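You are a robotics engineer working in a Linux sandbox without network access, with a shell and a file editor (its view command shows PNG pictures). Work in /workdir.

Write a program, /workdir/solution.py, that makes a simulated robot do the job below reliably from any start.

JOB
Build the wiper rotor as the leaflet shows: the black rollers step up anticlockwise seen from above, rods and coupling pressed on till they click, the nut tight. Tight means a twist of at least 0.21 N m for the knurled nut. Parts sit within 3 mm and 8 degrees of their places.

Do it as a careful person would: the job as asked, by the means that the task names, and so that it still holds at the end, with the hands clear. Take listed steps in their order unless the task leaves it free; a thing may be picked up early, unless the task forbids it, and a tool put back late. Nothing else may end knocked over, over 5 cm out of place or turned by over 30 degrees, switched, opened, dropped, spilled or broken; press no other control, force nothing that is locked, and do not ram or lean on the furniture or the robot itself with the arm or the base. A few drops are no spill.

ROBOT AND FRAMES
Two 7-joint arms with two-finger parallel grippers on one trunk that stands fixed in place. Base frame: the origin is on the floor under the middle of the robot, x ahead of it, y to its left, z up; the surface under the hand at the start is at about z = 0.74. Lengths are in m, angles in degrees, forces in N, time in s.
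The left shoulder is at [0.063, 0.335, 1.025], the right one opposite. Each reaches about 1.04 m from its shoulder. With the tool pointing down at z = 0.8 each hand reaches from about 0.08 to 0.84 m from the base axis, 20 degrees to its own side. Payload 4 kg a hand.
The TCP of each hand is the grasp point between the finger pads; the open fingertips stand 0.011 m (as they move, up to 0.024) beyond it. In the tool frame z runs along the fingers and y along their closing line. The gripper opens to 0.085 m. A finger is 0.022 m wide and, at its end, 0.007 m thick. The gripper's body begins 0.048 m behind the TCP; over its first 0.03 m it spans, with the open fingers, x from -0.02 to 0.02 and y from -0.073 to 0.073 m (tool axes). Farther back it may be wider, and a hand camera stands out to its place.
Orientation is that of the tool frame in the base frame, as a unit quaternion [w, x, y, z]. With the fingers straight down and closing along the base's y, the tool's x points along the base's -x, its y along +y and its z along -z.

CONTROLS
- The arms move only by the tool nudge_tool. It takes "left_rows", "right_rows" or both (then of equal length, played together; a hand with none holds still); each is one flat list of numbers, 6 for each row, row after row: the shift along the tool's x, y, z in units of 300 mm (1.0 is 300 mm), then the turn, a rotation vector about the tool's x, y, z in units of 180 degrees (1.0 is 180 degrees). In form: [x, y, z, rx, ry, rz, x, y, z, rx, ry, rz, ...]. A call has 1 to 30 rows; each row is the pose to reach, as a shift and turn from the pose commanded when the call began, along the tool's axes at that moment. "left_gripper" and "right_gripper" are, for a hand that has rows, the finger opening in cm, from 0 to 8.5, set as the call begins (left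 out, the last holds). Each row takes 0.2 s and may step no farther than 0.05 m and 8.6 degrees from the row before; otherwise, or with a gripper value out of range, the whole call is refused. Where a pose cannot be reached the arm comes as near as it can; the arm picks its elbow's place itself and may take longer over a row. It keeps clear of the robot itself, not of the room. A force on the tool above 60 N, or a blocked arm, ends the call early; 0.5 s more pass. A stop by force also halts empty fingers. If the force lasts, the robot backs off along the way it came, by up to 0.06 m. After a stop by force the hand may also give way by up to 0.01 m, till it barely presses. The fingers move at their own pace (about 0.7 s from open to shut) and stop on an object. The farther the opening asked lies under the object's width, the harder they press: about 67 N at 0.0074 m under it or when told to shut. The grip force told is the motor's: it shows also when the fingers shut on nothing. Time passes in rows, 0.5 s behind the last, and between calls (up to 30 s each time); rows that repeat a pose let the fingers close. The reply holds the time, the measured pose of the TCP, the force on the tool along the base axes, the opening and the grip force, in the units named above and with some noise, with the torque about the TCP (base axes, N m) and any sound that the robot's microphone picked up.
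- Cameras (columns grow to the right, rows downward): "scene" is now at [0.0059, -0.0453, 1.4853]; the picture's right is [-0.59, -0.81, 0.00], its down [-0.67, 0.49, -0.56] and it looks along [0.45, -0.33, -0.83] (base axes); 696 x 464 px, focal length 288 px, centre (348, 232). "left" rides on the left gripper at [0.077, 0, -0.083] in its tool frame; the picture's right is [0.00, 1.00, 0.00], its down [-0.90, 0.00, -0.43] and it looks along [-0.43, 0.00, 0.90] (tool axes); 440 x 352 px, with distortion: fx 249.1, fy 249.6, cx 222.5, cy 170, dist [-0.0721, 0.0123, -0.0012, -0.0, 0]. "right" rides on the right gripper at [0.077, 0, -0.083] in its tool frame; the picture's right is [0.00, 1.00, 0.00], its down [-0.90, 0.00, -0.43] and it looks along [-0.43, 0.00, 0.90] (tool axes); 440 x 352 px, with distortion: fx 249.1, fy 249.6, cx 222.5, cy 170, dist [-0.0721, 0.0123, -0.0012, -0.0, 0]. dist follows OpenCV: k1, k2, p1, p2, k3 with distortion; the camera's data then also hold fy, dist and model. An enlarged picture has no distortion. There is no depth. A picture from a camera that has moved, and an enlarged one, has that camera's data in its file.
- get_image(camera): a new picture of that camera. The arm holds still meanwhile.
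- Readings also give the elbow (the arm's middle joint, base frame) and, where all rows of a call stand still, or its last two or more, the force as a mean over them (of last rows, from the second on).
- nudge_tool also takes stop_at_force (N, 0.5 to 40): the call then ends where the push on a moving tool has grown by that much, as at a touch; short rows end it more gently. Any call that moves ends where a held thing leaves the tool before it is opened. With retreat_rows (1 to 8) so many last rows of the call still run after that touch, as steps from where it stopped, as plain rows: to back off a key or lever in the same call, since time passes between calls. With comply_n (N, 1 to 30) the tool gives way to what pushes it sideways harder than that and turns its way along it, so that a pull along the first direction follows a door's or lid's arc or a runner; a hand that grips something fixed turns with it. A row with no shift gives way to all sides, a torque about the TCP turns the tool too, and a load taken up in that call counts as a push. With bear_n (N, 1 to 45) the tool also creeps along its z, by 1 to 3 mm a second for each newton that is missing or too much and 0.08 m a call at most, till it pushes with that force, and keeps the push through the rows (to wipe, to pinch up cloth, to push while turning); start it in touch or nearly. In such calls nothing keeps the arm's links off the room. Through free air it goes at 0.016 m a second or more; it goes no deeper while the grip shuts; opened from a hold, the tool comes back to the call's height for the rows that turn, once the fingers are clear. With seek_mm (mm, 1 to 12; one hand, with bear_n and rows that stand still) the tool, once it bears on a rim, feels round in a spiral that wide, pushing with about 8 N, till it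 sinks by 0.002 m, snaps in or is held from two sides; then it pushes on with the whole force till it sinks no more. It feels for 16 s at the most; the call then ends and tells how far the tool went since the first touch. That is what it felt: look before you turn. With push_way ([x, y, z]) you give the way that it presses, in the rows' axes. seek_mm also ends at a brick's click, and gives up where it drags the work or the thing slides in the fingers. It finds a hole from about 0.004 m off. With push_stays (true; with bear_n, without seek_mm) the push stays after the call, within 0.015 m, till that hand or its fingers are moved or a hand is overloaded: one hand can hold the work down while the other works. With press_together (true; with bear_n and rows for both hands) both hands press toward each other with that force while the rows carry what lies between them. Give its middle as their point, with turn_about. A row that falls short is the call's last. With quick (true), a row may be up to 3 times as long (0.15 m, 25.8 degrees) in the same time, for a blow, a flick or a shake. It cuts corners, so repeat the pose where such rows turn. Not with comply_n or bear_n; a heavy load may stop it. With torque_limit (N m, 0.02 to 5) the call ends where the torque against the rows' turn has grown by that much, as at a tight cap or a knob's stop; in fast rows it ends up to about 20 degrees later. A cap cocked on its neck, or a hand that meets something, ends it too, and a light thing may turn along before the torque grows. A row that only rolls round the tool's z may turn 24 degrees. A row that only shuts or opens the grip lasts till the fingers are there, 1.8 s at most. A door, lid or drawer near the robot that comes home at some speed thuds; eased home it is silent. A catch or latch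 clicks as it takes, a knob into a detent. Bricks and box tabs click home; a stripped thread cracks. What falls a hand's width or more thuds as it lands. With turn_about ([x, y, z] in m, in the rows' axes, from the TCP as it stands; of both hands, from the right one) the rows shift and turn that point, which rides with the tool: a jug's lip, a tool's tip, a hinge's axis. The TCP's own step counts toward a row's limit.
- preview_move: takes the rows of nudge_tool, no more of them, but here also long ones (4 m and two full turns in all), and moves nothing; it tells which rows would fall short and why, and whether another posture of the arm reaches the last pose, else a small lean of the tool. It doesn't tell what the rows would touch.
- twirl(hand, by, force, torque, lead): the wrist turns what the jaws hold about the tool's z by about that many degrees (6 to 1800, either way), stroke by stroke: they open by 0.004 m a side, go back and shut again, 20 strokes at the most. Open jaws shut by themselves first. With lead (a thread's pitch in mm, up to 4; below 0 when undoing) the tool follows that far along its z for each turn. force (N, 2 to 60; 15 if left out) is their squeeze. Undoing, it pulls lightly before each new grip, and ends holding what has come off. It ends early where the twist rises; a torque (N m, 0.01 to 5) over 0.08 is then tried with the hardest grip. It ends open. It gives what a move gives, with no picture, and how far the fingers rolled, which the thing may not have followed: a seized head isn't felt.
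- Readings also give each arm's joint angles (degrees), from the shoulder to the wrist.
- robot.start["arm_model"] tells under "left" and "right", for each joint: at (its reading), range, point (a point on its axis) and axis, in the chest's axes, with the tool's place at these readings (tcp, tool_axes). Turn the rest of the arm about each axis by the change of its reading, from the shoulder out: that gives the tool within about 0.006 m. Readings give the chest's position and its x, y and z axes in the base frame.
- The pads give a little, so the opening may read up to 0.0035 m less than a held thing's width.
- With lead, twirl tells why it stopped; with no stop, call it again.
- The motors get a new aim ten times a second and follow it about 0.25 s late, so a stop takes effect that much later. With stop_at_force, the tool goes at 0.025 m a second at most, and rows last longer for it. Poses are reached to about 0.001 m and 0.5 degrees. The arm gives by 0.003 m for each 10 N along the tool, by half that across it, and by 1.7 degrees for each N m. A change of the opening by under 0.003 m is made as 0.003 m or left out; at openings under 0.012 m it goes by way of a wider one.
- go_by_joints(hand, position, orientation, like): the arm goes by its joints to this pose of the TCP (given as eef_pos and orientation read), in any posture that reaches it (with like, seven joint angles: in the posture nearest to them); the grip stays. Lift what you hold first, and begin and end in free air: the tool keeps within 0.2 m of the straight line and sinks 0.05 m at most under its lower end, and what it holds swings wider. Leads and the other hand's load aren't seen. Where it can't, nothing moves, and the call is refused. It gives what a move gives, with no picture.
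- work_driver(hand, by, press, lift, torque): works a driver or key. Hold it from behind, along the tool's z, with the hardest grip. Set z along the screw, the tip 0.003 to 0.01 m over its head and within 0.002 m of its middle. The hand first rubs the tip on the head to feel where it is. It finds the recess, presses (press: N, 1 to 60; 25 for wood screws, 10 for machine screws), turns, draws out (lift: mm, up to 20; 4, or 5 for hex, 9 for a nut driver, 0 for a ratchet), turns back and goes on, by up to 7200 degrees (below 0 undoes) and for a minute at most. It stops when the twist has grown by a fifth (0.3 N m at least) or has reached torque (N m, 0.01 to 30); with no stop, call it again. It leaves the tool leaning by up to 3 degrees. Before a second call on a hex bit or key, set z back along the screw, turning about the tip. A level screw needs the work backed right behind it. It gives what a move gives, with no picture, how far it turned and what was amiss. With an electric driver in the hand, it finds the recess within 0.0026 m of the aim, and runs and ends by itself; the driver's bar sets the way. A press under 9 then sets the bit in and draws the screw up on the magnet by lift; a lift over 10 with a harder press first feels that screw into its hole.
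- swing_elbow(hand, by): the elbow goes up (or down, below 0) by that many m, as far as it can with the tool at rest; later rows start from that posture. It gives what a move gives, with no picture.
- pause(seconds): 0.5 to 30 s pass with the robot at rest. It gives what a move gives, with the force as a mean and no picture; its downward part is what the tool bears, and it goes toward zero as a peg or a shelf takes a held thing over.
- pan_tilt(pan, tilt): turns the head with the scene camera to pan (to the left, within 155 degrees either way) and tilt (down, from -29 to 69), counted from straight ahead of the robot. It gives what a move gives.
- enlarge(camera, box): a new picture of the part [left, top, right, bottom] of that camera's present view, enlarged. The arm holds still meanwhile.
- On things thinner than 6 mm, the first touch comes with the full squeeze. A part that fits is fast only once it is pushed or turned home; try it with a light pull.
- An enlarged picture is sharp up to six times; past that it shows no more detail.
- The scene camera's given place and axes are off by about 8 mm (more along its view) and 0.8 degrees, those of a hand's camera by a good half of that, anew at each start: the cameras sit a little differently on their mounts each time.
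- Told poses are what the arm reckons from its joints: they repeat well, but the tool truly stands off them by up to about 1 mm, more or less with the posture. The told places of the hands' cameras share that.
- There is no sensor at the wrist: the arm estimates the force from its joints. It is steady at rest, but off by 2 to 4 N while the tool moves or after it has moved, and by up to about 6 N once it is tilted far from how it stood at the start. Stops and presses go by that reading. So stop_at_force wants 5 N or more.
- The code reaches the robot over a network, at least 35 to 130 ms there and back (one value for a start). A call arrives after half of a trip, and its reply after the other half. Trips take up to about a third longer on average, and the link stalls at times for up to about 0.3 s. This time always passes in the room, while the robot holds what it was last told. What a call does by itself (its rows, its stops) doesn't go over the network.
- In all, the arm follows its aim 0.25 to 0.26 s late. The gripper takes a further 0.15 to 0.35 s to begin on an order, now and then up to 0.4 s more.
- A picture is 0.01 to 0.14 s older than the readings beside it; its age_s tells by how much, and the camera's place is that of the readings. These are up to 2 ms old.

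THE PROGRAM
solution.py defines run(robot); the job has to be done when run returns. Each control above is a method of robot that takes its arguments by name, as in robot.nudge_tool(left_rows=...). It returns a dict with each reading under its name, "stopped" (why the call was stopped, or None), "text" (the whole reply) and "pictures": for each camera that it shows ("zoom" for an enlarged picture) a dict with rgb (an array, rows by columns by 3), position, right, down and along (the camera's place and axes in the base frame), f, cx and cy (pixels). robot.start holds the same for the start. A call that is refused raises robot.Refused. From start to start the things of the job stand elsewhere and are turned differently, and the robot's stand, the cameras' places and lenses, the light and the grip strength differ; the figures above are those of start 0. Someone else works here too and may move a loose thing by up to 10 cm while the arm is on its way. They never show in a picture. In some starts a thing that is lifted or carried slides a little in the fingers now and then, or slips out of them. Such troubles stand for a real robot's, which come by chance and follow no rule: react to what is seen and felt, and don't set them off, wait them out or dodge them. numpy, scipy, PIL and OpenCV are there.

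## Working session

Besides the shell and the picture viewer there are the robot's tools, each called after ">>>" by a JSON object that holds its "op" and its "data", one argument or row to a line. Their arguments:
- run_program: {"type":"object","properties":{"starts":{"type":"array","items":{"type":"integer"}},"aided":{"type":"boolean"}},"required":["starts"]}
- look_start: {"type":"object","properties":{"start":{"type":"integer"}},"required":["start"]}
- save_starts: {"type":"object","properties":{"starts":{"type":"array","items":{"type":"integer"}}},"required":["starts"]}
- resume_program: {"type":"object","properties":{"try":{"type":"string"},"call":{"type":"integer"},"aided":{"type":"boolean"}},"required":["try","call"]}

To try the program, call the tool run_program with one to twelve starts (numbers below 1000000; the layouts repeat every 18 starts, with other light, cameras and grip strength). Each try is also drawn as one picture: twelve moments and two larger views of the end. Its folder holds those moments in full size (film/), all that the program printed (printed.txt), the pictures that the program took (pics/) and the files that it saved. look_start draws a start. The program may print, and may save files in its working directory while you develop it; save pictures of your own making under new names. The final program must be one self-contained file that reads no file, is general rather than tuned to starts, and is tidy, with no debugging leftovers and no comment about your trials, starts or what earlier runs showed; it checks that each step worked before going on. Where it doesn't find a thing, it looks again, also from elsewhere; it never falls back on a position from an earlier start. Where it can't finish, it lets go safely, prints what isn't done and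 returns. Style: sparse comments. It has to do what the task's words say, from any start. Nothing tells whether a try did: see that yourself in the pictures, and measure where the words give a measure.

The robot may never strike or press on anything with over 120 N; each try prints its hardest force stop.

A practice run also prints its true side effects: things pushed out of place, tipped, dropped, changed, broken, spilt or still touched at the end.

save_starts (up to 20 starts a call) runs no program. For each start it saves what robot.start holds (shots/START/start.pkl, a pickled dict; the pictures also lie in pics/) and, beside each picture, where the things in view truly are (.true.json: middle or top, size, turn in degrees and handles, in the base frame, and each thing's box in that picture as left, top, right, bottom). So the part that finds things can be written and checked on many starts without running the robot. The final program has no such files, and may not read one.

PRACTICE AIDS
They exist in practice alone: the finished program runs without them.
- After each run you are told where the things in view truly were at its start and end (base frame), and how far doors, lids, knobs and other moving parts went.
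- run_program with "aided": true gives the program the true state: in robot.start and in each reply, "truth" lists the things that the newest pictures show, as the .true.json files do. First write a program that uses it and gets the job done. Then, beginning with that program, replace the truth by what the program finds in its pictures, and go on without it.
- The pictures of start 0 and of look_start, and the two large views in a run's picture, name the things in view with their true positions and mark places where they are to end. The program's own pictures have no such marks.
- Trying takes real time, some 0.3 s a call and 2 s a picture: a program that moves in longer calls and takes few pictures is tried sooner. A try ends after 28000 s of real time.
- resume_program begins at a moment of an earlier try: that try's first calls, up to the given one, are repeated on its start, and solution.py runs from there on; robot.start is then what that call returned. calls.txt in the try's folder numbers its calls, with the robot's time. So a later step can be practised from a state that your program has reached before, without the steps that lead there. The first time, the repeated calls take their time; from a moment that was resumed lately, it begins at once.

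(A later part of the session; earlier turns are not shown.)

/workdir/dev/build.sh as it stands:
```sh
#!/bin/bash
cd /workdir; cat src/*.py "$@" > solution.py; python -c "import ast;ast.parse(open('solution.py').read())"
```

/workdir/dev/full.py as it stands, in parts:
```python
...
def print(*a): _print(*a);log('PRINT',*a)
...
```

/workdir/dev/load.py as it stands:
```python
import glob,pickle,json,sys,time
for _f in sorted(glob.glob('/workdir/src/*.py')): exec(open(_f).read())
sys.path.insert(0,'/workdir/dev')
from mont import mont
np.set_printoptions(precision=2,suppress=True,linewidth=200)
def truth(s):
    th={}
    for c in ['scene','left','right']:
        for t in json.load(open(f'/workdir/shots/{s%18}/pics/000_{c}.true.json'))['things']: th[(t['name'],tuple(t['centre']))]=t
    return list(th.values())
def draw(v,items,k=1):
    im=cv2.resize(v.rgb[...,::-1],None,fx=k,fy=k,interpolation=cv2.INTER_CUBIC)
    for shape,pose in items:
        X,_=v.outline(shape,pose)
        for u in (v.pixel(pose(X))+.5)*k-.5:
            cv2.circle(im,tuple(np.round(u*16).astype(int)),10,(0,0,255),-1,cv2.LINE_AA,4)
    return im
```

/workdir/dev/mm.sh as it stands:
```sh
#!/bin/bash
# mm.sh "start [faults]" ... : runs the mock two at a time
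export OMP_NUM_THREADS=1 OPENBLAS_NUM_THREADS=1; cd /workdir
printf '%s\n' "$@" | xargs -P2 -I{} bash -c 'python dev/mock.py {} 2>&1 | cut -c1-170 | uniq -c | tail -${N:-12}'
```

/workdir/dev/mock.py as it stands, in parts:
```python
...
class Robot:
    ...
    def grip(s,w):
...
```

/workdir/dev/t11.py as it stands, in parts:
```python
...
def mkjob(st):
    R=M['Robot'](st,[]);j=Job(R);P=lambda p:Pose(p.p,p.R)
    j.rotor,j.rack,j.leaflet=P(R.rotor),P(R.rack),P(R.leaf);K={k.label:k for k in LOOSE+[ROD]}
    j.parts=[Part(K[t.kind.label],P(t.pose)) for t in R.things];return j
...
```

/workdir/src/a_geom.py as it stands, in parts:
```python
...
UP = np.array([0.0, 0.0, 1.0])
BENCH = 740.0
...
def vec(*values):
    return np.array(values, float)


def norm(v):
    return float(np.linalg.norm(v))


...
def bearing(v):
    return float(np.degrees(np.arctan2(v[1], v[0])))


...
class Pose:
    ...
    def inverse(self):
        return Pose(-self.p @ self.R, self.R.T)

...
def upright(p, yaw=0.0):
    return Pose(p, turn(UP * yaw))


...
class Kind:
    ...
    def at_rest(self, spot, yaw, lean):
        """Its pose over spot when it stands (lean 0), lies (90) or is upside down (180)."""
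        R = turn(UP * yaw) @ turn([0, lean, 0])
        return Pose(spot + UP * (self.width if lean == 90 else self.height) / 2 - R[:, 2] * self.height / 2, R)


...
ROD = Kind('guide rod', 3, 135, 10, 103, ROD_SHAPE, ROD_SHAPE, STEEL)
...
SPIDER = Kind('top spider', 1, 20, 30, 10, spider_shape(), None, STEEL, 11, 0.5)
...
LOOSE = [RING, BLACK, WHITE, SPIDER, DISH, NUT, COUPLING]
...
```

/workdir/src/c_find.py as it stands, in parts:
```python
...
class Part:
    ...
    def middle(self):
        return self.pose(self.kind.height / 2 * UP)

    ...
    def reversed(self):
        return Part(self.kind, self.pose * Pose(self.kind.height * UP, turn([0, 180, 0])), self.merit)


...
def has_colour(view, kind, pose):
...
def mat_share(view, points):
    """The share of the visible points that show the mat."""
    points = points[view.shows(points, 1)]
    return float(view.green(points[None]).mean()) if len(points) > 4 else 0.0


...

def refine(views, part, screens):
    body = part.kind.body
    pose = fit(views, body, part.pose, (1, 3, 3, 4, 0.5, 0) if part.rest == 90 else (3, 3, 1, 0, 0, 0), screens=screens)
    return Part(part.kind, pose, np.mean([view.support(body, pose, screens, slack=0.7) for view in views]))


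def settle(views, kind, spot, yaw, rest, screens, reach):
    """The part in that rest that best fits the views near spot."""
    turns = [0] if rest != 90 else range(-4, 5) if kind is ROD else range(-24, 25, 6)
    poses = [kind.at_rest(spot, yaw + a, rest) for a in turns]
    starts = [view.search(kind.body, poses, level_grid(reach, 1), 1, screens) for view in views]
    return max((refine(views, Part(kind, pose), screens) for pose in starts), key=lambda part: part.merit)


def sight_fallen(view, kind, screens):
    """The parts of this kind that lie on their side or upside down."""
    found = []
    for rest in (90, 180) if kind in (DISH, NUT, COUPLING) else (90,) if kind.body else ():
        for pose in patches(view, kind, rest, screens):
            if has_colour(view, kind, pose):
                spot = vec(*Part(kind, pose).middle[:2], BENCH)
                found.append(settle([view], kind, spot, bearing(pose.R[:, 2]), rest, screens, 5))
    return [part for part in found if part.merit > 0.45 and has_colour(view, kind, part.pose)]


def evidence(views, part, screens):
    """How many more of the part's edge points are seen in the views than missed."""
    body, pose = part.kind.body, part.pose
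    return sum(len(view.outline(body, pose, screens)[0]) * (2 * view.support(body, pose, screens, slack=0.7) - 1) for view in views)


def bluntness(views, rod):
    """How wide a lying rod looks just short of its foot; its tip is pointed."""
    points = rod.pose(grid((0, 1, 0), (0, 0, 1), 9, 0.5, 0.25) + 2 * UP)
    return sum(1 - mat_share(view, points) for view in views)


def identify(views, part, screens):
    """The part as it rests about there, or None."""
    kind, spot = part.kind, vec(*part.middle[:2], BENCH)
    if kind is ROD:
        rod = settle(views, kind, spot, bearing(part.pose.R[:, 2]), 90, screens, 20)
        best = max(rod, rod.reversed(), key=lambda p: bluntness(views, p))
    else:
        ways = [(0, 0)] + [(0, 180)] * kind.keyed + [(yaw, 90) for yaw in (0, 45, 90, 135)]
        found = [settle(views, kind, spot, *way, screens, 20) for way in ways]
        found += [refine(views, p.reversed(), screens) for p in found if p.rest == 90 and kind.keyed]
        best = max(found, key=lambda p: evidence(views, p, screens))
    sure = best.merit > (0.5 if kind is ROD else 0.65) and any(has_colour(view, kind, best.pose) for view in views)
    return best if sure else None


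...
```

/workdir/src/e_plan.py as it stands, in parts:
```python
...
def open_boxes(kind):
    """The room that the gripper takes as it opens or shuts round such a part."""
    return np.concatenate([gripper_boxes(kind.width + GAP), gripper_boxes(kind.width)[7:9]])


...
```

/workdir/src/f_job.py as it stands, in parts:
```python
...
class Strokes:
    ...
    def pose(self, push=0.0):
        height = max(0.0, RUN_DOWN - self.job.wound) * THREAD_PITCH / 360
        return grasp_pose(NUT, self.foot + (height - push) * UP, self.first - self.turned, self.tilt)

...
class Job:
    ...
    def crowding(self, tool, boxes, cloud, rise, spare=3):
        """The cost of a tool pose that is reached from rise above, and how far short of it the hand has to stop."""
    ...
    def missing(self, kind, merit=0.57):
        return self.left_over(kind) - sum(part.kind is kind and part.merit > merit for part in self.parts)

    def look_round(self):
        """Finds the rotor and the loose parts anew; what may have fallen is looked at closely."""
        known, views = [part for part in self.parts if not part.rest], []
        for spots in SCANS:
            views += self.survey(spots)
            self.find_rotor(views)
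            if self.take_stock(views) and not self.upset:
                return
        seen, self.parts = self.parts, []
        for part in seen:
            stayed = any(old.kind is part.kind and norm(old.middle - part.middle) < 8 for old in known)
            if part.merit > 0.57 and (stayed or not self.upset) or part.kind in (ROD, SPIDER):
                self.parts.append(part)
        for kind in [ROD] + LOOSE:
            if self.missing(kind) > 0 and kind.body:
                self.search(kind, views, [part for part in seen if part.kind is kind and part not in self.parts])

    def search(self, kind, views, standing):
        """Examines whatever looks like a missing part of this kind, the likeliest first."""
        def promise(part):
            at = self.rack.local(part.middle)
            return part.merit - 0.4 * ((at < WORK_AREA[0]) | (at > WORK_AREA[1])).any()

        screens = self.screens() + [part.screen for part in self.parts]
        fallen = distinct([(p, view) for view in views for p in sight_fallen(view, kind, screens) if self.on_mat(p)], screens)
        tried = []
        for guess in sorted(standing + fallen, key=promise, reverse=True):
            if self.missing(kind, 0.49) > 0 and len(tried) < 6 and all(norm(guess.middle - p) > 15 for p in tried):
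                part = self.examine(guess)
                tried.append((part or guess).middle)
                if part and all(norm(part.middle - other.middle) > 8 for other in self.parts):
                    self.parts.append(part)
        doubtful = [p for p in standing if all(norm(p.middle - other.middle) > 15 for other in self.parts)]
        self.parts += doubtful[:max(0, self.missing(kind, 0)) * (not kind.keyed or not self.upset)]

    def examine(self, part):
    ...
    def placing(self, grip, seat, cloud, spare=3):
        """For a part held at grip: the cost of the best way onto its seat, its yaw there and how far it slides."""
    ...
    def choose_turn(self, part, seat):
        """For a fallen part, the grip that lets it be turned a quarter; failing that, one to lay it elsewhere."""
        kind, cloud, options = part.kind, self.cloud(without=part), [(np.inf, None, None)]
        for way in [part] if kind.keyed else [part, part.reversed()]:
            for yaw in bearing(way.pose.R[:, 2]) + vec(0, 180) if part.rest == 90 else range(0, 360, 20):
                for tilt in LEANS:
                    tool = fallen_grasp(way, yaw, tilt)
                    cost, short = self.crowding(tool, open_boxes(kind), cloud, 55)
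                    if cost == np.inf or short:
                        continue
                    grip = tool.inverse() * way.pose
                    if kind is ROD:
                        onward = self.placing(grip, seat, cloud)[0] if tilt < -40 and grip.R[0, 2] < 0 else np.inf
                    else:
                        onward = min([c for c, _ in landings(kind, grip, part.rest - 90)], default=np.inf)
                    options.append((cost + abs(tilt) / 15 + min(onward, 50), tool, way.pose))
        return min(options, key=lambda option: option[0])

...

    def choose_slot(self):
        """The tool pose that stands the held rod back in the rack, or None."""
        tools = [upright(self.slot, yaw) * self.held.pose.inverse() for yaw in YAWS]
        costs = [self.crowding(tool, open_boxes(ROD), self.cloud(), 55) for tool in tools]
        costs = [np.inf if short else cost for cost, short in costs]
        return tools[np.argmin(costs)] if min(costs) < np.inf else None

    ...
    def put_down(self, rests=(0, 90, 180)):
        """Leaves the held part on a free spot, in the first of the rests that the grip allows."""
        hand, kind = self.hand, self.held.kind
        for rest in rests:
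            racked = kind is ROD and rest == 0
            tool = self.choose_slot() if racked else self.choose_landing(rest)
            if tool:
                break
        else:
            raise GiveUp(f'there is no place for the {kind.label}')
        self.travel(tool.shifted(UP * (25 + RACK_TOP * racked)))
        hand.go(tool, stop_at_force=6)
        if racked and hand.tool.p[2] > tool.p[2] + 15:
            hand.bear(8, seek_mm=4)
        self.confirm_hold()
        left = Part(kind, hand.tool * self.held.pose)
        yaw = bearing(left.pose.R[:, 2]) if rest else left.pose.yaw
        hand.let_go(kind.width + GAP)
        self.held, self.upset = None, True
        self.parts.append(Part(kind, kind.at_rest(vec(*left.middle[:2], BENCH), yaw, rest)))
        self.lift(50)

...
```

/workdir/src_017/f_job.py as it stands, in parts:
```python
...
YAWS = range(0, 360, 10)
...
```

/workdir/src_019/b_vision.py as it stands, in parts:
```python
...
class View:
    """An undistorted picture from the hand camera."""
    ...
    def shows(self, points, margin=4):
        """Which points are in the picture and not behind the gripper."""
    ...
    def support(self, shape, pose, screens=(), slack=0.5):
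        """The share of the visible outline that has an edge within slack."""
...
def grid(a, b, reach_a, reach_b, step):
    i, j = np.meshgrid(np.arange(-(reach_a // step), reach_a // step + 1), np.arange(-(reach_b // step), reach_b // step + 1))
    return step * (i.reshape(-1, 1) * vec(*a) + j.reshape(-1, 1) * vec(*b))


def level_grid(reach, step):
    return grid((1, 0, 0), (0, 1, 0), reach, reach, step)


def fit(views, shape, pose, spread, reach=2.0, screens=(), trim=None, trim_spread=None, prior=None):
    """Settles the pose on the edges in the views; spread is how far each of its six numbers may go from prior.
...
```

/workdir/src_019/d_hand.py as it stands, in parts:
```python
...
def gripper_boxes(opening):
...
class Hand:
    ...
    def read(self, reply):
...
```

```bash
cd /workdir; python - <<'E'
p='src/c_find.py';s=open(p).read()
a=s.index('def bluntness(');b=s.index('def identify(')
s=s[:a]+'''def pointing(views, rod):
    """The lying rod with its tip at the end that looks narrower."""
    ends = [rod.pose(grid((0, 1, 0), (0, 0, 1), 9, 0.5, 0.25) + z * UP) for z in (2, ROD.height - 2)]
    taper = sum(mat_share(view, ends[1]) - mat_share(view, ends[0]) for view in views if view.shows(np.vstack(ends)).all())
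    return rod if taper >= 0 else rod.reversed()


'''+s[b:]
s=s.replace('''        rod = settle(views, kind, spot, bearing(part.pose.R[:, 2]), 90, screens, 20)
        best = max(rod, rod.reversed(), key=lambda p: bluntness(views, p))
''','''        best = pointing(views, settle(views, kind, spot, bearing(part.pose.R[:, 2]), 90, screens, 20))
''')
open(p,'w').write(s)
p='src/f_job.py';s=open(p).read()
s=s.replace('''        doubtful = [p for p in standing if all(norm(p.middle - other.middle) > 15 for other in self.parts)]
        self.parts += doubtful[:max(0, self.missing(kind, 0)) * (not kind.keyed or not self.upset)]
''','''        if kind is ROD or not kind.keyed or not self.upset:
            unsure = [p for p in standing if all(norm(p.middle - other.middle) > 15 for other in self.parts)]
            self.parts += unsure[:max(0, self.missing(kind))]
''')
s=s.replace("if self.missing(kind, 0.49) > 0 and len(tried)","if self.missing(kind) > 0 and len(tried)")
s=s.replace("for guess in sorted(standing + fallen, key=promise, reverse=True):","for guess in sorted(fallen + standing * (kind is not ROD), key=promise, reverse=True):")
s=s.replace("if part.merit > 0.57 and (stayed or not self.upset) or part.kind in (ROD, SPIDER):","if part.merit > 0.57 and (stayed or not self.upset) or part.kind is SPIDER:")
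s=s.replace('''                        onward = self.placing(grip, seat, cloud)[0] if tilt < -40 and grip.R[0, 2] < 0 else np.inf
''','''                        onward = np.inf
                        if tilt < -45 and grip.R[0, 2] < 0:
                            onward = min(self.placing(grip, seat, cloud)[0], 10 if self.choose_slot(grip) else np.inf)
''')
s=s.replace('''    def choose_slot(self):
        """The tool pose that stands the held rod back in the rack, or None."""
        tools = [upright(self.slot, yaw) * self.held.pose.inverse() for yaw in YAWS]
        costs = [self.crowding(tool, open_boxes(ROD), self.cloud(), 55) for tool in tools]
''','''    def choose_slot(self, grip):
        """The tool pose that stands a rod held at grip back in the rack, or None."""
        tools, cloud = [upright(self.slot, yaw) * grip.inverse() for yaw in YAWS], self.cloud()
        costs = [self.crowding(tool, open_boxes(ROD), cloud, 55) for tool in tools if tool.lean > 137] or [(np.inf, 0)]
''')
s=s.replace("self.choose_slot() if racked","self.choose_slot(self.held.pose) if racked")
s=s.replace("""        tools, cloud = [upright(self.slot, yaw) * grip.inverse() for yaw in YAWS], self.cloud()
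        costs = [self.crowding(tool, open_boxes(ROD), cloud, 55) for tool in tools if tool.lean > 137] or [(np.inf, 0)]
        costs = [np.inf if short else cost for cost, short in costs]
""","""        tools, cloud = [upright(self.slot, yaw) * grip.inverse() for yaw in YAWS], self.cloud()
        costs = [self.crowding(tool, open_boxes(ROD), cloud, 55) for tool in tools]
        costs = [np.inf if short or grip.lean < 137 else cost for cost, short in costs]
""")
open(p,'w').write(s)
E
python dev/t9.py | grep -E "guide"| cut -c1-100; dev/build.sh dev/debug.py dev/full.py; N=14 dev/mm.sh '4 drop2 drop13' '2 drop8 drop19 flip'; for s in 4 2; do grep -E "examine|turn|landing|PRINT" mock/$s/log.txt | grep -v '<' | cut -c1-150 | head -30; done
```

```text
2 guide  [607. 105. 745.] 160 -> (90, array([605.7, 104.6, 744.4]), 160, 90)  0
2 guide  [ 606. -316.  745.] 120 -> (90, array([ 605.7, -315.3,  744.1]), 120, 90)  0
12 guide  [488.   8. 745.] 120 -> (90, array([488.9,   8.3, 744.5]), 120, 90)  0
12 guide  [428. -83. 745.] 100 -> (90, array([429. , -82. , 744.6]), 100, 90)  0
11 guide  [ 553. -135.  745.] 99 -> (90, array([ 551.8, -134.6,  744.5]), 100, 90)  0
      1 MOCK slip guide rod [ 622. -211.  745.]
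      1 guide rod B: the move was cut short
      1 MOCK slip black roller [594. -93. 753.]
      1 black roller in layer 2 of rod B: the move was cut short
      1 The nut took a twist of about 0.26 N m.
      1 The rotor is built.
      1 MOCK end 4 on 19 / 19 t 1061 jumps 135 calls 542 pics 208 real 182
      1 MOCK slip white roller [556. -10. 740.]
      1 white roller in layer 1 of rod B: the move was cut short
      1 MOCK slip knurled nut [ 426. -215.  757.]
      1 knurled nut: the move was cut short
      9 knurled nut: no knurled nut is to be had
      1 Stopped: knurled nut keeps failing. Not done: knurled nut, coupling
      1 MOCK end 2 on 17 / 19 t 1016 jumps 230 calls 467 pics 318 real 368
PRINT guide rod B: the move was cut short
  examine guide rod 90 [ 652.7 -270.5  744.9] 1.00 views 34 37 -> (90, array([ 652.6, -270. ,  745.3]), -63, 90)
  examine guide rod 90 [ 652.6 -270.   745.3] 1.00 views 41 44 -> (90, array([ 652.9, -270.6,  745.3]), -63, 90)
  turn 50.1 (array([ 667.8, -299.5,  764.5]), array([   0.,    0., -100.]))
  landing 90 (array([ 550.8, -396.4,  764.3]), array([   0.,    0., -100.]))
  examine guide rod 90 [ 534.5 -424.5  745. ] 1.00 views 44 47 -> (90, array([ 534.6, -424.5,  745.5]), 60, 90)
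  turn 5.3 (array([ 560. , -380.7,  764.7]), array([-38.3, -66.3, -64.3]))
PRINT black roller in layer 2 of rod B: the move was cut short
  examine black roller 90 [584.4 -95.7 752.9] 1.00 views 98 101 -> (90, array([584.3, -95.8, 753.2]), 14, 90)
  examine black roller 90 [584.3 -95.8 753.2] 1.00 views 117 120 -> (90, array([584.3, -95.8, 753.3]), 14, 90)
  turn 6.7 (array([592. , -93.9, 768.8]), array([-33.2,  -8.2, -94. ]))
  landing 0 (array([602.4, -46.7, 762.6]), array([-43.3,  75. , -50. ]))
PRINT The nut took a twist of about 0.26 N m.
PRINT The rotor is built.
PRINT white roller in layer 1 of rod B: the move was cut short
  examine white roller 0 [556.4  -9.7 758. ] 1.00 views 58 61 -> (0, array([556.2,  -9.9, 757.7]), -129, 0)
PRINT knurled nut: the move was cut short
  examine knurled nut 180 [ 425.5 -214.9  748.6] 1.00 views 120 123 -> (180, array([ 425.6, -215. ,  748.4]), 178, 180)
  examine knurled nut 180 [ 425.6 -215.   748.4] 1.00 views 123 126 -> (180, array([ 425.5, -215. ,  748.4]), -176, 180)
  turn 5.9 (array([ 428.3, -199.3,  764.1]), array([-12.3, -69.6, -70.7]))
  landing 90 (array([ 507. , -211.6,  771.7]), array([ 35.4, -61.2, -70.7]))
  examine knurled nut 90 [ 514.9 -225.2  756. ] 1.00 views 126 129 -> None
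  examine knurled nut 90 [ 517.2 -229.8  755.9] 1.00 views 147 150 -> None
PRINT knurled nut: no knurled nut is to be had
  examine knurled nut 90 [ 517.2 -229.8  755.8] 1.00 views 168 171 -> None
PRINT knurled nut: no knurled nut is to be had
  examine knurled nut 90 [ 517.3 -229.7  755.9] 1.00 views 189 192 -> None
PRINT knurled nut: no knurled nut is to be had
  examine knurled nut 90 [ 517.4 -229.4  756. ] 1.00 views 210 213 -> None
PRINT knurled nut: no knurled nut is to be had
  examine knurled nut 90 [ 517.2 -229.8  755.9] 1.00 views 231 234 -> None
PRINT knurled nut: no knurled nut is to be had
  examine knurled nut 90 [ 517.2 -229.8  755.9] 1.00 views 252 255 -> None
PRINT knurled nut: no knurled nut is to be had
  examine knurled nut 90 [ 517.1 -229.9  755.8] 1.00 views 273 276 -> None
PRINT knurled nut: no knurled nut is to be had
  examine knurled nut 90 [ 517.3 -229.4  756. ] 1.00 views 294 297 -> None
PRINT knurled nut: no knurled nut is to be had
  examine knurled nut 90 [ 517.2 -229.8  755.8] 1.00 views 315 318 -> None
PRINT knurled nut: no knurled nut is to be had
PRINT Stopped: knurled nut keeps failing. Not done: knurled nut, coupling
```

```bash
cd /workdir; python - <<'E'
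p='src/c_find.py';s=open(p).read()
s=s.replace('''        ways = [(0, 0)] + [(0, 180)] * kind.keyed + [(yaw, 90) for yaw in (0, 45, 90, 135)]
        found = [settle(views, kind, spot, *way, screens, 20) for way in ways]
        found += [refine(views, p.reversed(), screens) for p in found if p.rest == 90 and kind.keyed]
        best = max(found, key=lambda p: evidence(views, p, screens))
''','''        ways = [(0, 0)] + [(0, 180)] * kind.keyed + [(yaw, 90) for yaw in range(0, 360 if kind.keyed else 180, 45)]
        best = max((settle(views, kind, spot, *way, screens, 20) for way in ways), key=lambda p: evidence(views, p, screens))
''')
a=s.index('def refine(');b=s.index('def sight_fallen(')
s=s[:a]+'''def settle(views, kind, spot, yaw, rest, screens, reach):
    """The part in that rest that best fits the views near spot."""
    turns = [0] if rest != 90 else range(-4, 5) if kind is ROD else range(-24, 25, 6)
    poses, found = [kind.at_rest(spot, yaw + a, rest) for a in turns], []
    spread = (1, 3, 3, 4, 0.5, 0) if rest == 90 else (3, 3, 1, 0, 0, 0)
    for view in views:
        pose = fit(views, kind.body, view.search(kind.body, poses, level_grid(reach, 1), 1, screens), spread, screens=screens)
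        found.append(Part(kind, pose, np.mean([other.support(kind.body, pose, screens, slack=0.7) for other in views])))
    return max(found, key=lambda part: part.merit)


'''+s[b:]
open(p,'w').write(s)
E
cat > dev/t12.py <<'E'
# t12.py dir first last kindprefix x y yaw : identify on saved views
exec(open('/workdir/dev/load.py').read())
d,a,b,k,x,y,yaw=sys.argv[1:];V=pickle.load(open(d+'/views.pkl','rb'))[int(a):int(b)]
kind=[q for q in LOOSE+[ROD] if q.label.startswith(k)][0];views=[View(v[1],v[2]) for v in V]
for v,w in zip(views,V): v.boxes=np.delete(gripper_boxes(w[3]),range(1,7),0)
_s=settle;A=[]
def settle(*a):
    p=_s(*a);A.append(p);print(p.rest,p.middle.round(1),round(bearing(p.pose.R[:,2])),'merit %.2f ev %.0f'%(p.merit,evidence(views,p,[])),[has_colour(v,kind,p.pose) for v in views]);return p
f=identify(views,Part(kind,kind.at_rest(vec(float(x),float(y),BENCH),float(yaw),90)),[]);print(f)
f=max(A,key=lambda p:evidence(views,p,[]))
cv2.imwrite('/tmp/m.png',np.hstack([cv2.resize(draw(v,[(kind.body,f.pose)]),(440,352)) for v in views]))
E
python dev/t12.py mock/2 126 129 knurl 515 -225 0; python dev/t9.py | grep -vE "guide"| cut -c1-170
```

```text
0 [ 516.  -227.2  750.3] -66 merit 0.29 ev -137 [np.True_, np.True_, np.True_]
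180 [ 513.8 -223.9  748.3] 142 merit 0.21 ev -284 [np.True_, np.True_, np.True_]
90 [ 513.1 -226.1  756. ] -19 merit 0.27 ev -219 [np.True_, np.True_, np.True_]
90 [ 515.3 -222.   756.1] 46 merit 0.22 ev -266 [np.True_, np.True_, np.True_]
90 [ 517.4 -229.4  756.3] 120 merit 0.53 ev 26 [np.True_, np.True_, np.True_]
90 [ 517.4 -229.4  756.3] 120 merit 0.53 ev 28 [np.True_, np.True_, np.True_]
90 [ 509.5 -224.8  756.3] 155 merit 0.19 ev -303 [np.True_, np.True_, np.True_]
90 [ 517.4 -227.8  756.6] -117 merit 0.19 ev -304 [np.True_, np.True_, np.True_]
90 [ 514.8 -225.1  756.2] -60 merit 0.92 ev 388 [np.True_, np.True_, np.True_]
90 [ 514.8 -225.1  756.2] -60 merit 0.92 ev 388 [np.True_, np.True_, np.True_]
<__main__.Part object at 0x7fc9b09f9a30>
2 white  [487.  14. 753.] 119 -> (90, array([484.5,  12.2, 753. ]), 118, 90) 90/118:197(0.96) 90/28:28(0.54) 90/28:26(0.53) 0/-111:-58(0.37) 1
2 black  [456. 105. 753.] -40 -> (90, array([454.6, 103.7, 752.4]), 140, 90) 90/140:187(0.92) 90/50:63(0.64) 90/66:32(0.57) 90/-27:30(0.57) 1
2 coupli [ 575. -405.  757.] 80 -> (90, array([ 578.3, -400.1,  756.5]), 79, 90) 90/78:209(0.96) 90/79:205(0.96) 90/-100:178(0.89) 90/-101:164(0.85) 3
2 knurle [ 515. -315.  756.] 100 -> (90, array([ 517.7, -315. ,  755. ]), 99, 91) 90/99:310(0.94) 90/-80:136(0.69) 180/-51:40(0.57) 90/20:28(0.54) 4
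2 thrust [397. -15. 751.] 120 -> (90, array([395.9, -14.3, 751.2]), 122, 90) 90/121:198(0.94) 90/121:196(0.94) 0/-34:44(0.65) 90/13:-27(0.43) 1
2 distri [ 486. -224.  767.] 100 -> (90, array([ 483.3, -225.5,  767.3]), 99, 90) 90/99:395(0.87) 90/-80:255(0.80) 90/-69:-50(0.43) 180/149:-58(0.40) 5
12 distri [ 516. -472.  767.] 60 -> (90, array([ 515.4, -473.5,  766.4]), 60, 90) 90/59:435(0.89) 90/-120:226(0.76) 90/61:200(0.68) 90/-28:133(0.63) 5
11 white  [373. 106. 753.] 140 -> (90, array([373.7, 105.1, 753.3]), 140, 90) 90/139:204(0.96) 90/-30:14(0.51) 90/49:11(0.53) 0/36:-52(0.37) 1
11 black  [ 463. -135.  753.] 119 -> (90, array([ 462.4, -133.5,  753.6]), 120, 90) 90/120:214(0.93) 90/28:74(0.66) 90/27:73(0.66) 0/93:24(0.56) 1
11 thrust [553. 106. 751.] 160 -> (0, array([535.4, 107.6, 744.7]), -6, 0) 0/-5:144(0.99) 90/15:-49(0.40) 90/78:-54(0.35) 90/110:-62(0.35) 1
11 distri [ 373. -225.  767.] 80 -> (90, array([ 371.3, -225.5,  767.1]), 80, 89) 90/80:329(0.85) 90/-99:277(0.79) 90/-109:-41(0.44) 90/70:-95(0.38) 5
```

```bash
cd /workdir
dev/build.sh dev/debug.py dev/full.py; N=14 dev/mm.sh '6 drop1 drop17 flip' '2 drop19 flip'; for s in 6 2; do grep -E "examine|turn|landing|PRINT" mock/$s/log.txt | grep -v '<' | cut -c1-150 | head -30; done
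```

```text
      1 The nut took a twist of about 0.31 N m.
      1 MOCK slip coupling [ 599. -320.  762.]
      1 coupling: the move was cut short
      1 The rotor is built.
      1 MOCK end 2 on 19 / 19 t 954 jumps 120 calls 518 pics 183 real 174
      1 MOCK slip guide rod [ 678. -109.  875.]
      1 guide rod A: the move was cut short
      1 guide rod A: the guide rod is not where it was
     10 guide rod C: no guide rod is to be had
      1 Stopped: guide rod C keeps failing. Not done: guide rod C, thrust ring on rod A, thrust ring on rod B, thrust ring on rod C, black roller in layer 1 of rod A, white rolle
      1 MOCK end 6 on 2 / 19 t 460 jumps 140 calls 181 pics 255 real 338
PRINT guide rod A: the move was cut short
PRINT guide rod A: the guide rod is not where it was
PRINT guide rod C: no guide rod is to be had
PRINT guide rod C: no guide rod is to be had
PRINT guide rod C: no guide rod is to be had
PRINT guide rod C: no guide rod is to be had
PRINT guide rod C: no guide rod is to be had
PRINT guide rod C: no guide rod is to be had
PRINT guide rod C: no guide rod is to be had
PRINT guide rod C: no guide rod is to be had
PRINT guide rod C: no guide rod is to be had
PRINT guide rod C: no guide rod is to be had
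PRINT Stopped: guide rod C keeps failing. Not done: guide rod C, thrust ring on rod A, thrust ring on rod B, thrust ring on rod C, black roller in lay
PRINT The nut took a twist of about 0.31 N m.
PRINT coupling: the move was cut short
  examine coupling 180 [ 599.2 -319.6  751.2] 1.00 views 170 173 -> (180, array([ 599.3, -320. ,  751.3]), -173, 180)
  examine coupling 180 [ 599.3 -320.   751.3] 1.00 views 173 176 -> (180, array([ 599.4, -320. ,  751.3]), -178, 180)
  turn 6.0 (array([ 607.9, -312.8,  766.2]), array([-38.3, -32.1, -86.6]))
  landing 90 (array([ 452.2, -180.8,  768.2]), array([ 15. , -85.3, -50. ]))
  examine coupling 90 [ 454.8 -195.5  757. ] 1.00 views 176 179 -> (90, array([ 454.8, -195.7,  757.2]), -80, 90)
  turn 6.0 (array([ 456.8, -206.7,  772.1]), array([ -8.7,  49.2, -86.6]))
  landing 0 (array([ 452.2, -180.8,  762.2]), array([ 15. , -85.3, -50. ]))
PRINT The rotor is built.
```

>>> {"op": "run_program", "data": {
  "starts": [1,4,7,9,5,13]
}}

```text
start 1: the program ran to its end; ended at 1340 s after 579 calls; force stops 0; side effects: none; picture: runs/020_start1/film.png
truly, at the start (base frame, m): rotor shaft middle [0.733, -0.136, 0.836], turned -170.0 degrees; thrust ring middle [0.374, 0.112, 0.744], turned 93.0 degrees; short roller middle [0.473, -0.126, 0.75], turned -119.0 degrees; long roller middle [0.523, -0.034, 0.758], turned 122.0 degrees; long roller middle [0.524, 0.023, 0.758], turned 89.0 degrees; thrust ring middle [0.555, -0.175, 0.744], turned 100.0 degrees; long roller middle [0.613, -0.064, 0.758], turned 15.0 degrees; short roller middle [0.613, -0.147, 0.75], turned 84.0 degrees; long roller middle [0.465, -0.075, 0.758], turned 61.0 degrees; thrust ring middle [0.355, -0.019, 0.744], turned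 115.0 degrees; long roller middle [0.406, -0.13, 0.758], turned -52.0 degrees; long roller middle [0.525, -0.112, 0.758], turned -5.0 degrees; short roller middle [0.655, 0.074, 0.75], turned 24.0 degrees; top spider middle [0.48, -0.328, 0.75], turned -98.0 degrees; distributor dish middle [0.43, -0.474, 0.747], turned 82.0 degrees; guide rod middle [0.775, -0.235, 0.807], turned -90.0 degrees
truly, at the end (base frame, m): rotor shaft middle [0.731, -0.137, 0.836], turned -171.0 degrees; thrust ring middle [0.772, -0.153, 0.765], turned -24.0 degrees; short roller middle [0.473, -0.126, 0.75], turned -119.0 degrees; long roller middle [0.523, -0.034, 0.758], turned 122.0 degrees; long roller middle [0.524, 0.023, 0.758], turned 89.0 degrees; thrust ring middle [0.723, -0.093, 0.765], turned -94.0 degrees; long roller middle [0.613, -0.064, 0.758], turned 15.0 degrees; short roller middle [0.613, -0.147, 0.75], turned 84.0 degrees; long roller middle [0.465, -0.075, 0.758], turned 61.0 degrees; thrust ring middle [0.697, -0.165, 0.765], turned 127.0 degrees; long roller middle [0.406, -0.13, 0.758], turned -52.0 degrees; long roller middle [0.525, -0.112, 0.758], turned -5.0 degrees; short roller middle [0.655, 0.074, 0.75], turned 24.0 degrees; top spider middle [0.48, -0.328, 0.75], turned -98.0 degrees; guide rod middle [0.724, -0.094, 0.812], turned -131.0 degrees; guide rod middle [0.697, -0.165, 0.812], turned -101.0 degrees
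thrust ring on rod C: the thrust ring has left the fingers
thrust ring on rod C: no thrust ring is to be had
thrust ring on rod C: no thrust ring is to be had
thrust ring on rod C: no thrust ring is to be had
thrust ring on rod C: no thrust ring is to be had
thrust ring on rod C: no thrust ring is to be had
thrust ring on rod C: no thrust ring is to be had
thrust ring on rod C: no thrust ring is to be had
thrust ring on rod C: no thrust ring is to be had
thrust ring on rod C: no thrust ring is to be had
Stopped: thrust ring on rod C keeps failing. Not done: thrust ring on rod C, black roller in layer 1 of rod A, white roller in layer 1 of rod B, white roller in layer 1 of rod C, white roller in layer 2 of rod A, black roller in layer 2 of rod B, white roller in layer 2 of rod C, white roller in layer 3 of rod A, white roller in layer 3 of rod B, black roller in layer 3 of rod C, top spider, distributor dish, knurled nut, coupling

start 4: the program ran to its end; ended at 1213 s after 717 calls; force stops 0; side effects: none; picture: runs/020_start4/film.png
truly, at the start (base frame, m): rotor shaft middle [0.557, -0.215, 0.836], turned 82.0 degrees; thrust ring middle [0.71, -0.047, 0.744], turned -133.0 degrees; short roller middle [0.652, -0.089, 0.75], turned 135.0 degrees; long roller middle [0.432, 0.013, 0.758], turned -45.0 degrees; long roller middle [0.557, 0.045, 0.758], turned -7.0 degrees; thrust ring middle [0.424, -0.087, 0.744], turned -139.0 degrees; long roller middle [0.721, 0.006, 0.758], turned 150.0 degrees; short roller middle [0.579, -0.016, 0.75], turned 19.0 degrees; long roller middle [0.519, -0.008, 0.758], turned 6.0 degrees; thrust ring middle [0.657, 0.045, 0.744], turned 89.0 degrees; long roller middle [0.638, -0.023, 0.758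], turned -134.0 degrees; long roller middle [0.341, 0.002, 0.758], turned 12.0 degrees; short roller middle [0.608, 0.069, 0.75], turned 7.0 degrees; top spider middle [0.38, -0.266, 0.75], turned 178.0 degrees; distributor dish middle [0.407, -0.371, 0.747], turned -64.0 degrees; guide rod middle [0.725, -0.235, 0.807], turned -90.0 degrees
truly, at the end (base frame, m): rotor shaft middle [0.559, -0.215, 0.836], turned 72.0 degrees; thrust ring middle [0.55, -0.172, 0.765], turned 152.0 degrees; short roller middle [0.549, -0.171, 0.779], turned 117.0 degrees; long roller middle [0.602, -0.228, 0.823], turned -147.0 degrees; long roller middle [0.55, -0.172, 0.807], turned -82.0 degrees; thrust ring middle [0.601, -0.229, 0.765], turned 115.0 degrees; long roller middle [0.551, -0.172, 0.843], turned 82.0 degrees; short roller middle [0.527, -0.244, 0.815], turned 54.0 degrees; long roller middle [0.601, -0.229, 0.787], turned -59.0 degrees; thrust ring middle [0.526, -0.244, 0.765], turned 135.0 degrees; long roller middle [0.527, -0.245, 0.787], turned -114.0 degrees; long roller middle [0.527, -0.244, 0.843], turned 3.0 degrees; short roller middle [0.601, -0.229, 0.851], turned -64.0 degrees; top spider middle [0.557, -0.204, 0.873], turned -168.0 degrees; distributor dish middle [0.559, -0.215, 0.89], turned -63.0 degrees; guide rod middle [0.55, -0.172, 0.812], turned -7.0 degrees
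thrust ring on rod A: the move was cut short
thrust ring on rod C: the move was cut short
white roller in layer 2 of rod C: the white roller is not where it was
The nut took a twist of about 0.31 N m.
The rotor is built.

start 7: the program ran to its end; ended at 1047 s after 641 calls; force stops 0; side effects: none; picture: runs/020_start7/film.png
truly, at the start (base frame, m): rotor shaft middle [0.54, -0.05, 0.836], turned 90.0 degrees; thrust ring middle [0.625, -0.156, 0.744], turned -26.0 degrees; short roller middle [0.301, -0.154, 0.75], turned -31.0 degrees; long roller middle [0.406, 0.049, 0.758], turned -37.0 degrees; long roller middle [0.587, -0.261, 0.758], turned -140.0 degrees; thrust ring middle [0.361, 0.108, 0.744], turned -9.0 degrees; long roller middle [0.552, 0.047, 0.758], turned -13.0 degrees; short roller middle [0.251, 0.06, 0.75], turned 70.0 degrees; long roller middle [0.428, -0.078, 0.758], turned -122.0 degrees; thrust ring middle [0.654, -0.02, 0.744], turned -109.0 degrees; long roller middle [0.626, 0.07, 0.758], turned 32.0 degrees; long roller middle [0.501, 0.05, 0.758], turned 45.0 degrees; short roller middle [0.543, -0.365, 0.75], turned 158.0 degrees; top spider middle [0.292, -0.022, 0.75], turned 0.0 degrees; distributor dish middle [0.491, -0.166, 0.747], turned -67.0 degrees; guide rod middle [0.675, -0.185, 0.807], turned -90.0 degrees
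truly, at the end (base frame, m): rotor shaft middle [0.545, -0.046, 0.836], turned 75.0 degrees; thrust ring middle [0.534, -0.004, 0.765], turned -92.0 degrees; short roller middle [0.587, -0.059, 0.779], turned -121.0 degrees; long roller middle [0.589, -0.058, 0.843], turned -72.0 degrees; long roller middle [0.533, -0.005, 0.843], turned 165.0 degrees; thrust ring middle [0.513, -0.077, 0.765], turned -42.0 degrees; long roller middle [0.533, -0.004, 0.787], turned -95.0 degrees; short roller middle [0.534, -0.004, 0.815], turned -35.0 degrees; long roller middle [0.587, -0.057, 0.807], turned 95.0 degrees; thrust ring middle [0.588, -0.057, 0.765], turned -177.0 degrees; long roller middle [0.515, -0.078, 0.823], turned 26.0 degrees; long roller middle [0.514, -0.077, 0.787], turned 1.0 degrees; short roller middle [0.515, -0.078, 0.851], turned -177.0 degrees; top spider middle [0.537, -0.055, 0.873], turned -45.0 degrees; distributor dish middle [0.545, -0.047, 0.89], turned -38.0 degrees; guide rod middle [0.588, -0.058, 0.812], turned -111.0 degrees
white roller in layer 2 of rod A: the move was cut short
The nut took a twist of about 0.50 N m.
The rotor is built.

start 9: the program ran to its end; ended at 952 s after 593 calls; force stops 0; side effects: none; picture: runs/020_start9/film.png
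truly, at the start (base frame, m): rotor shaft middle [0.606, -0.13, 0.836], turned 164.0 degrees; thrust ring middle [0.477, -0.037, 0.744], turned 111.0 degrees; short roller middle [0.414, -0.277, 0.75], turned -168.0 degrees; long roller middle [0.513, 0.023, 0.758], turned -36.0 degrees; long roller middle [0.352, -0.095, 0.758], turned -115.0 degrees; thrust ring middle [0.631, -0.31, 0.744], turned 45.0 degrees; long roller middle [0.305, -0.174, 0.758], turned -172.0 degrees; short roller middle [0.607, 0.0, 0.75], turned 50.0 degrees; long roller middle [0.477, -0.157, 0.758], turned -152.0 degrees; thrust ring middle [0.429, -0.123, 0.744], turned -146.0 degrees; long roller middle [0.311, 0.049, 0.758], turned 27.0 degrees; long roller middle [0.578, 0.076, 0.758], turned 56.0 degrees; short roller middle [0.408, 0.014, 0.75], turned 63.0 degrees; top spider middle [0.315, -0.305, 0.75], turned 112.0 degrees; distributor dish middle [0.452, -0.466, 0.747], turned 32.0 degrees; guide rod middle [0.675, -0.285, 0.807], turned -90.0 degrees
truly, at the end (base frame, m): rotor shaft middle [0.609, -0.127, 0.836], turned 145.0 degrees; thrust ring middle [0.635, -0.091, 0.765], turned -42.0 degrees; short roller middle [0.566, -0.123, 0.815], turned -177.0 degrees; long roller middle [0.628, -0.168, 0.787], turned -150.0 degrees; long roller middle [0.628, -0.166, 0.823], turned -60.0 degrees; thrust ring middle [0.629, -0.167, 0.765], turned 136.0 degrees; long roller middle [0.635, -0.091, 0.843], turned 169.0 degrees; short roller middle [0.635, -0.091, 0.779], turned 1.0 degrees; long roller middle [0.566, -0.124, 0.787], turned 177.0 degrees; thrust ring middle [0.565, -0.124, 0.765], turned -153.0 degrees; long roller middle [0.567, -0.124, 0.843], turned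 -33.0 degrees; long roller middle [0.634, -0.092, 0.807], turned -77.0 degrees; short roller middle [0.629, -0.168, 0.851], turned -47.0 degrees; top spider middle [0.614, -0.138, 0.873], turned 25.0 degrees; distributor dish middle [0.61, -0.127, 0.89], turned 52.0 degrees; guide rod middle [0.635, -0.091, 0.812], turned -45.0 degrees
The nut took a twist of about 0.41 N m.
The rotor is built.

start 5: the program ran to its end; ended at 1139 s after 567 calls; force stops 0; side effects: none; picture: runs/020_start5/film.png
truly, at the start (base frame, m): rotor shaft middle [0.48, -0.132, 0.836], turned -88.0 degrees; thrust ring middle [0.619, -0.134, 0.744], turned -175.0 degrees; short roller middle [0.456, 0.198, 0.75], turned 2.0 degrees; long roller middle [0.472, 0.114, 0.758], turned -100.0 degrees; long roller middle [0.437, 0.006, 0.758], turned -98.0 degrees; thrust ring middle [0.303, -0.116, 0.744], turned -100.0 degrees; long roller middle [0.325, -0.008, 0.758], turned -154.0 degrees; short roller middle [0.275, 0.04, 0.75], turned -90.0 degrees; long roller middle [0.319, 0.155, 0.758], turned -161.0 degrees; thrust ring middle [0.33, 0.05, 0.744], turned -168.0 degrees; long roller middle [0.355, -0.1, 0.758], turned -139.0 degrees; long roller middle [0.204, 0.08, 0.758], turned -32.0 degrees; short roller middle [0.592, -0.062, 0.75], turned -128.0 degrees; top spider middle [0.436, -0.39, 0.75], turned 111.0 degrees; distributor dish middle [0.496, -0.271, 0.747], turned 37.0 degrees; guide rod middle [0.625, -0.185, 0.807], turned -90.0 degrees
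truly, at the end (base frame, m): rotor shaft middle [0.48, -0.132, 0.836], turned -88.0 degrees; thrust ring middle [0.619, -0.134, 0.744], turned -175.0 degrees; short roller middle [0.456, 0.198, 0.75], turned 2.0 degrees; long roller middle [0.472, 0.114, 0.758], turned -100.0 degrees; long roller middle [0.437, 0.006, 0.758], turned -98.0 degrees; thrust ring middle [0.303, -0.116, 0.744], turned -100.0 degrees; long roller middle [0.325, -0.008, 0.758], turned -154.0 degrees; short roller middle [0.275, 0.04, 0.75], turned -90.0 degrees; long roller middle [0.319, 0.155, 0.758], turned -161.0 degrees; thrust ring middle [0.33, 0.05, 0.744], turned -168.0 degrees; long roller middle [0.355, -0.1, 0.758], turned -139.0 degrees; long roller middle [0.204, 0.08, 0.758], turned -32.0 degrees; short roller middle [0.592, -0.062, 0.75], turned -128.0 degrees; top spider middle [0.436, -0.39, 0.75], turned 111.0 degrees; distributor dish middle [0.496, -0.271, 0.747], turned 37.0 degrees; guide rod middle [0.501, -0.093, 0.812], turned -43.0 degrees
guide rod B: the guide rod has left the fingers
guide rod C: no guide rod is to be had
guide rod C: no guide rod is to be had
guide rod C: no guide rod is to be had
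guide rod C: no guide rod is to be had
guide rod C: no guide rod is to be had
guide rod C: no guide rod is to be had
guide rod C: no guide rod is to be had
guide rod C: no guide rod is to be had
guide rod C: no guide rod is to be had
guide rod C: no guide rod is to be had
Stopped: guide rod C keeps failing. Not done: guide rod C, thrust ring on rod A, thrust ring on rod B, thrust ring on rod C, black roller in layer 1 of rod A, white roller in layer 1 of rod B, white roller in layer 1 of rod C, white roller in layer 2 of rod A, black roller in layer 2 of rod B, white roller in layer 2 of rod C, white roller in layer 3 of rod A, white roller in layer 3 of rod B, black roller in layer 3 of rod C, top spider, distributor dish, knurled nut, coupling

start 13: the program ran to its end; ended at 1388 s after 657 calls; force stops 0; side effects: none; picture: runs/020_start13/film.png
truly, at the start (base frame, m): rotor shaft middle [0.517, -0.153, 0.836], turned -105.0 degrees; thrust ring middle [0.632, -0.177, 0.744], turned -83.0 degrees; short roller middle [0.384, -0.105, 0.75], turned 91.0 degrees; long roller middle [0.743, 0.039, 0.758], turned 31.0 degrees; long roller middle [0.514, -0.03, 0.758], turned -37.0 degrees; thrust ring middle [0.553, -0.312, 0.744], turned 16.0 degrees; long roller middle [0.621, -0.032, 0.758], turned -32.0 degrees; short roller middle [0.529, 0.03, 0.75], turned 164.0 degrees; long roller middle [0.391, -0.024, 0.758], turned 177.0 degrees; thrust ring middle [0.348, -0.241, 0.744], turned -36.0 degrees; long roller middle [0.629, -0.086, 0.758], turned 164.0 degrees; long roller middle [0.392, -0.156, 0.758], turned 111.0 degrees; short roller middle [0.679, -0.142, 0.75], turned -51.0 degrees; top spider middle [0.438, -0.307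, 0.75], turned -97.0 degrees; distributor dish middle [0.403, -0.484, 0.747], turned -76.0 degrees; guide rod middle [0.725, -0.285, 0.807], turned -90.0 degrees
truly, at the end (base frame, m): rotor shaft middle [0.517, -0.152, 0.836], turned -105.0 degrees; thrust ring middle [0.632, -0.177, 0.744], turned -83.0 degrees; short roller middle [0.384, -0.105, 0.75], turned 91.0 degrees; long roller middle [0.743, 0.039, 0.758], turned 31.0 degrees; long roller middle [0.514, -0.03, 0.758], turned -37.0 degrees; thrust ring middle [0.553, -0.312, 0.744], turned 16.0 degrees; long roller middle [0.621, -0.032, 0.758], turned -32.0 degrees; short roller middle [0.529, 0.03, 0.75], turned 164.0 degrees; long roller middle [0.391, -0.024, 0.758], turned 177.0 degrees; thrust ring middle [0.348, -0.241, 0.744], turned -36.0 degrees; long roller middle [0.629, -0.086, 0.758], turned 164.0 degrees; long roller middle [0.392, -0.156, 0.758], turned 111.0 degrees; short roller middle [0.679, -0.142, 0.75], turned -51.0 degrees; top spider middle [0.438, -0.307, 0.75], turned -97.0 degrees; distributor dish middle [0.403, -0.484, 0.747], turned -76.0 degrees; guide rod middle [0.725, -0.285, 0.807], turned -89.0 degrees
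guide rod A: the guide rod has left the fingers
guide rod C: no guide rod is to be had
guide rod C: no guide rod is to be had
guide rod C: no guide rod is to be had
guide rod C: no guide rod is to be had
guide rod C: no guide rod is to be had
guide rod C: no guide rod is to be had
guide rod C: no guide rod is to be had
guide rod C: no guide rod is to be had
guide rod C: no guide rod is to be had
guide rod C: no guide rod is to be had
Stopped: guide rod C keeps failing. Not done: guide rod C, thrust ring on rod A, thrust ring on rod B, thrust ring on rod C, black roller in layer 1 of rod A, white roller in layer 1 of rod B, white roller in layer 1 of rod C, white roller in layer 2 of rod A, black roller in layer 2 of rod B, white roller in layer 2 of rod C, white roller in layer 3 of rod A, white roller in layer 3 of rod B, black roller in layer 3 of rod C, top spider, distributor dish, knurled nut, coupling
```

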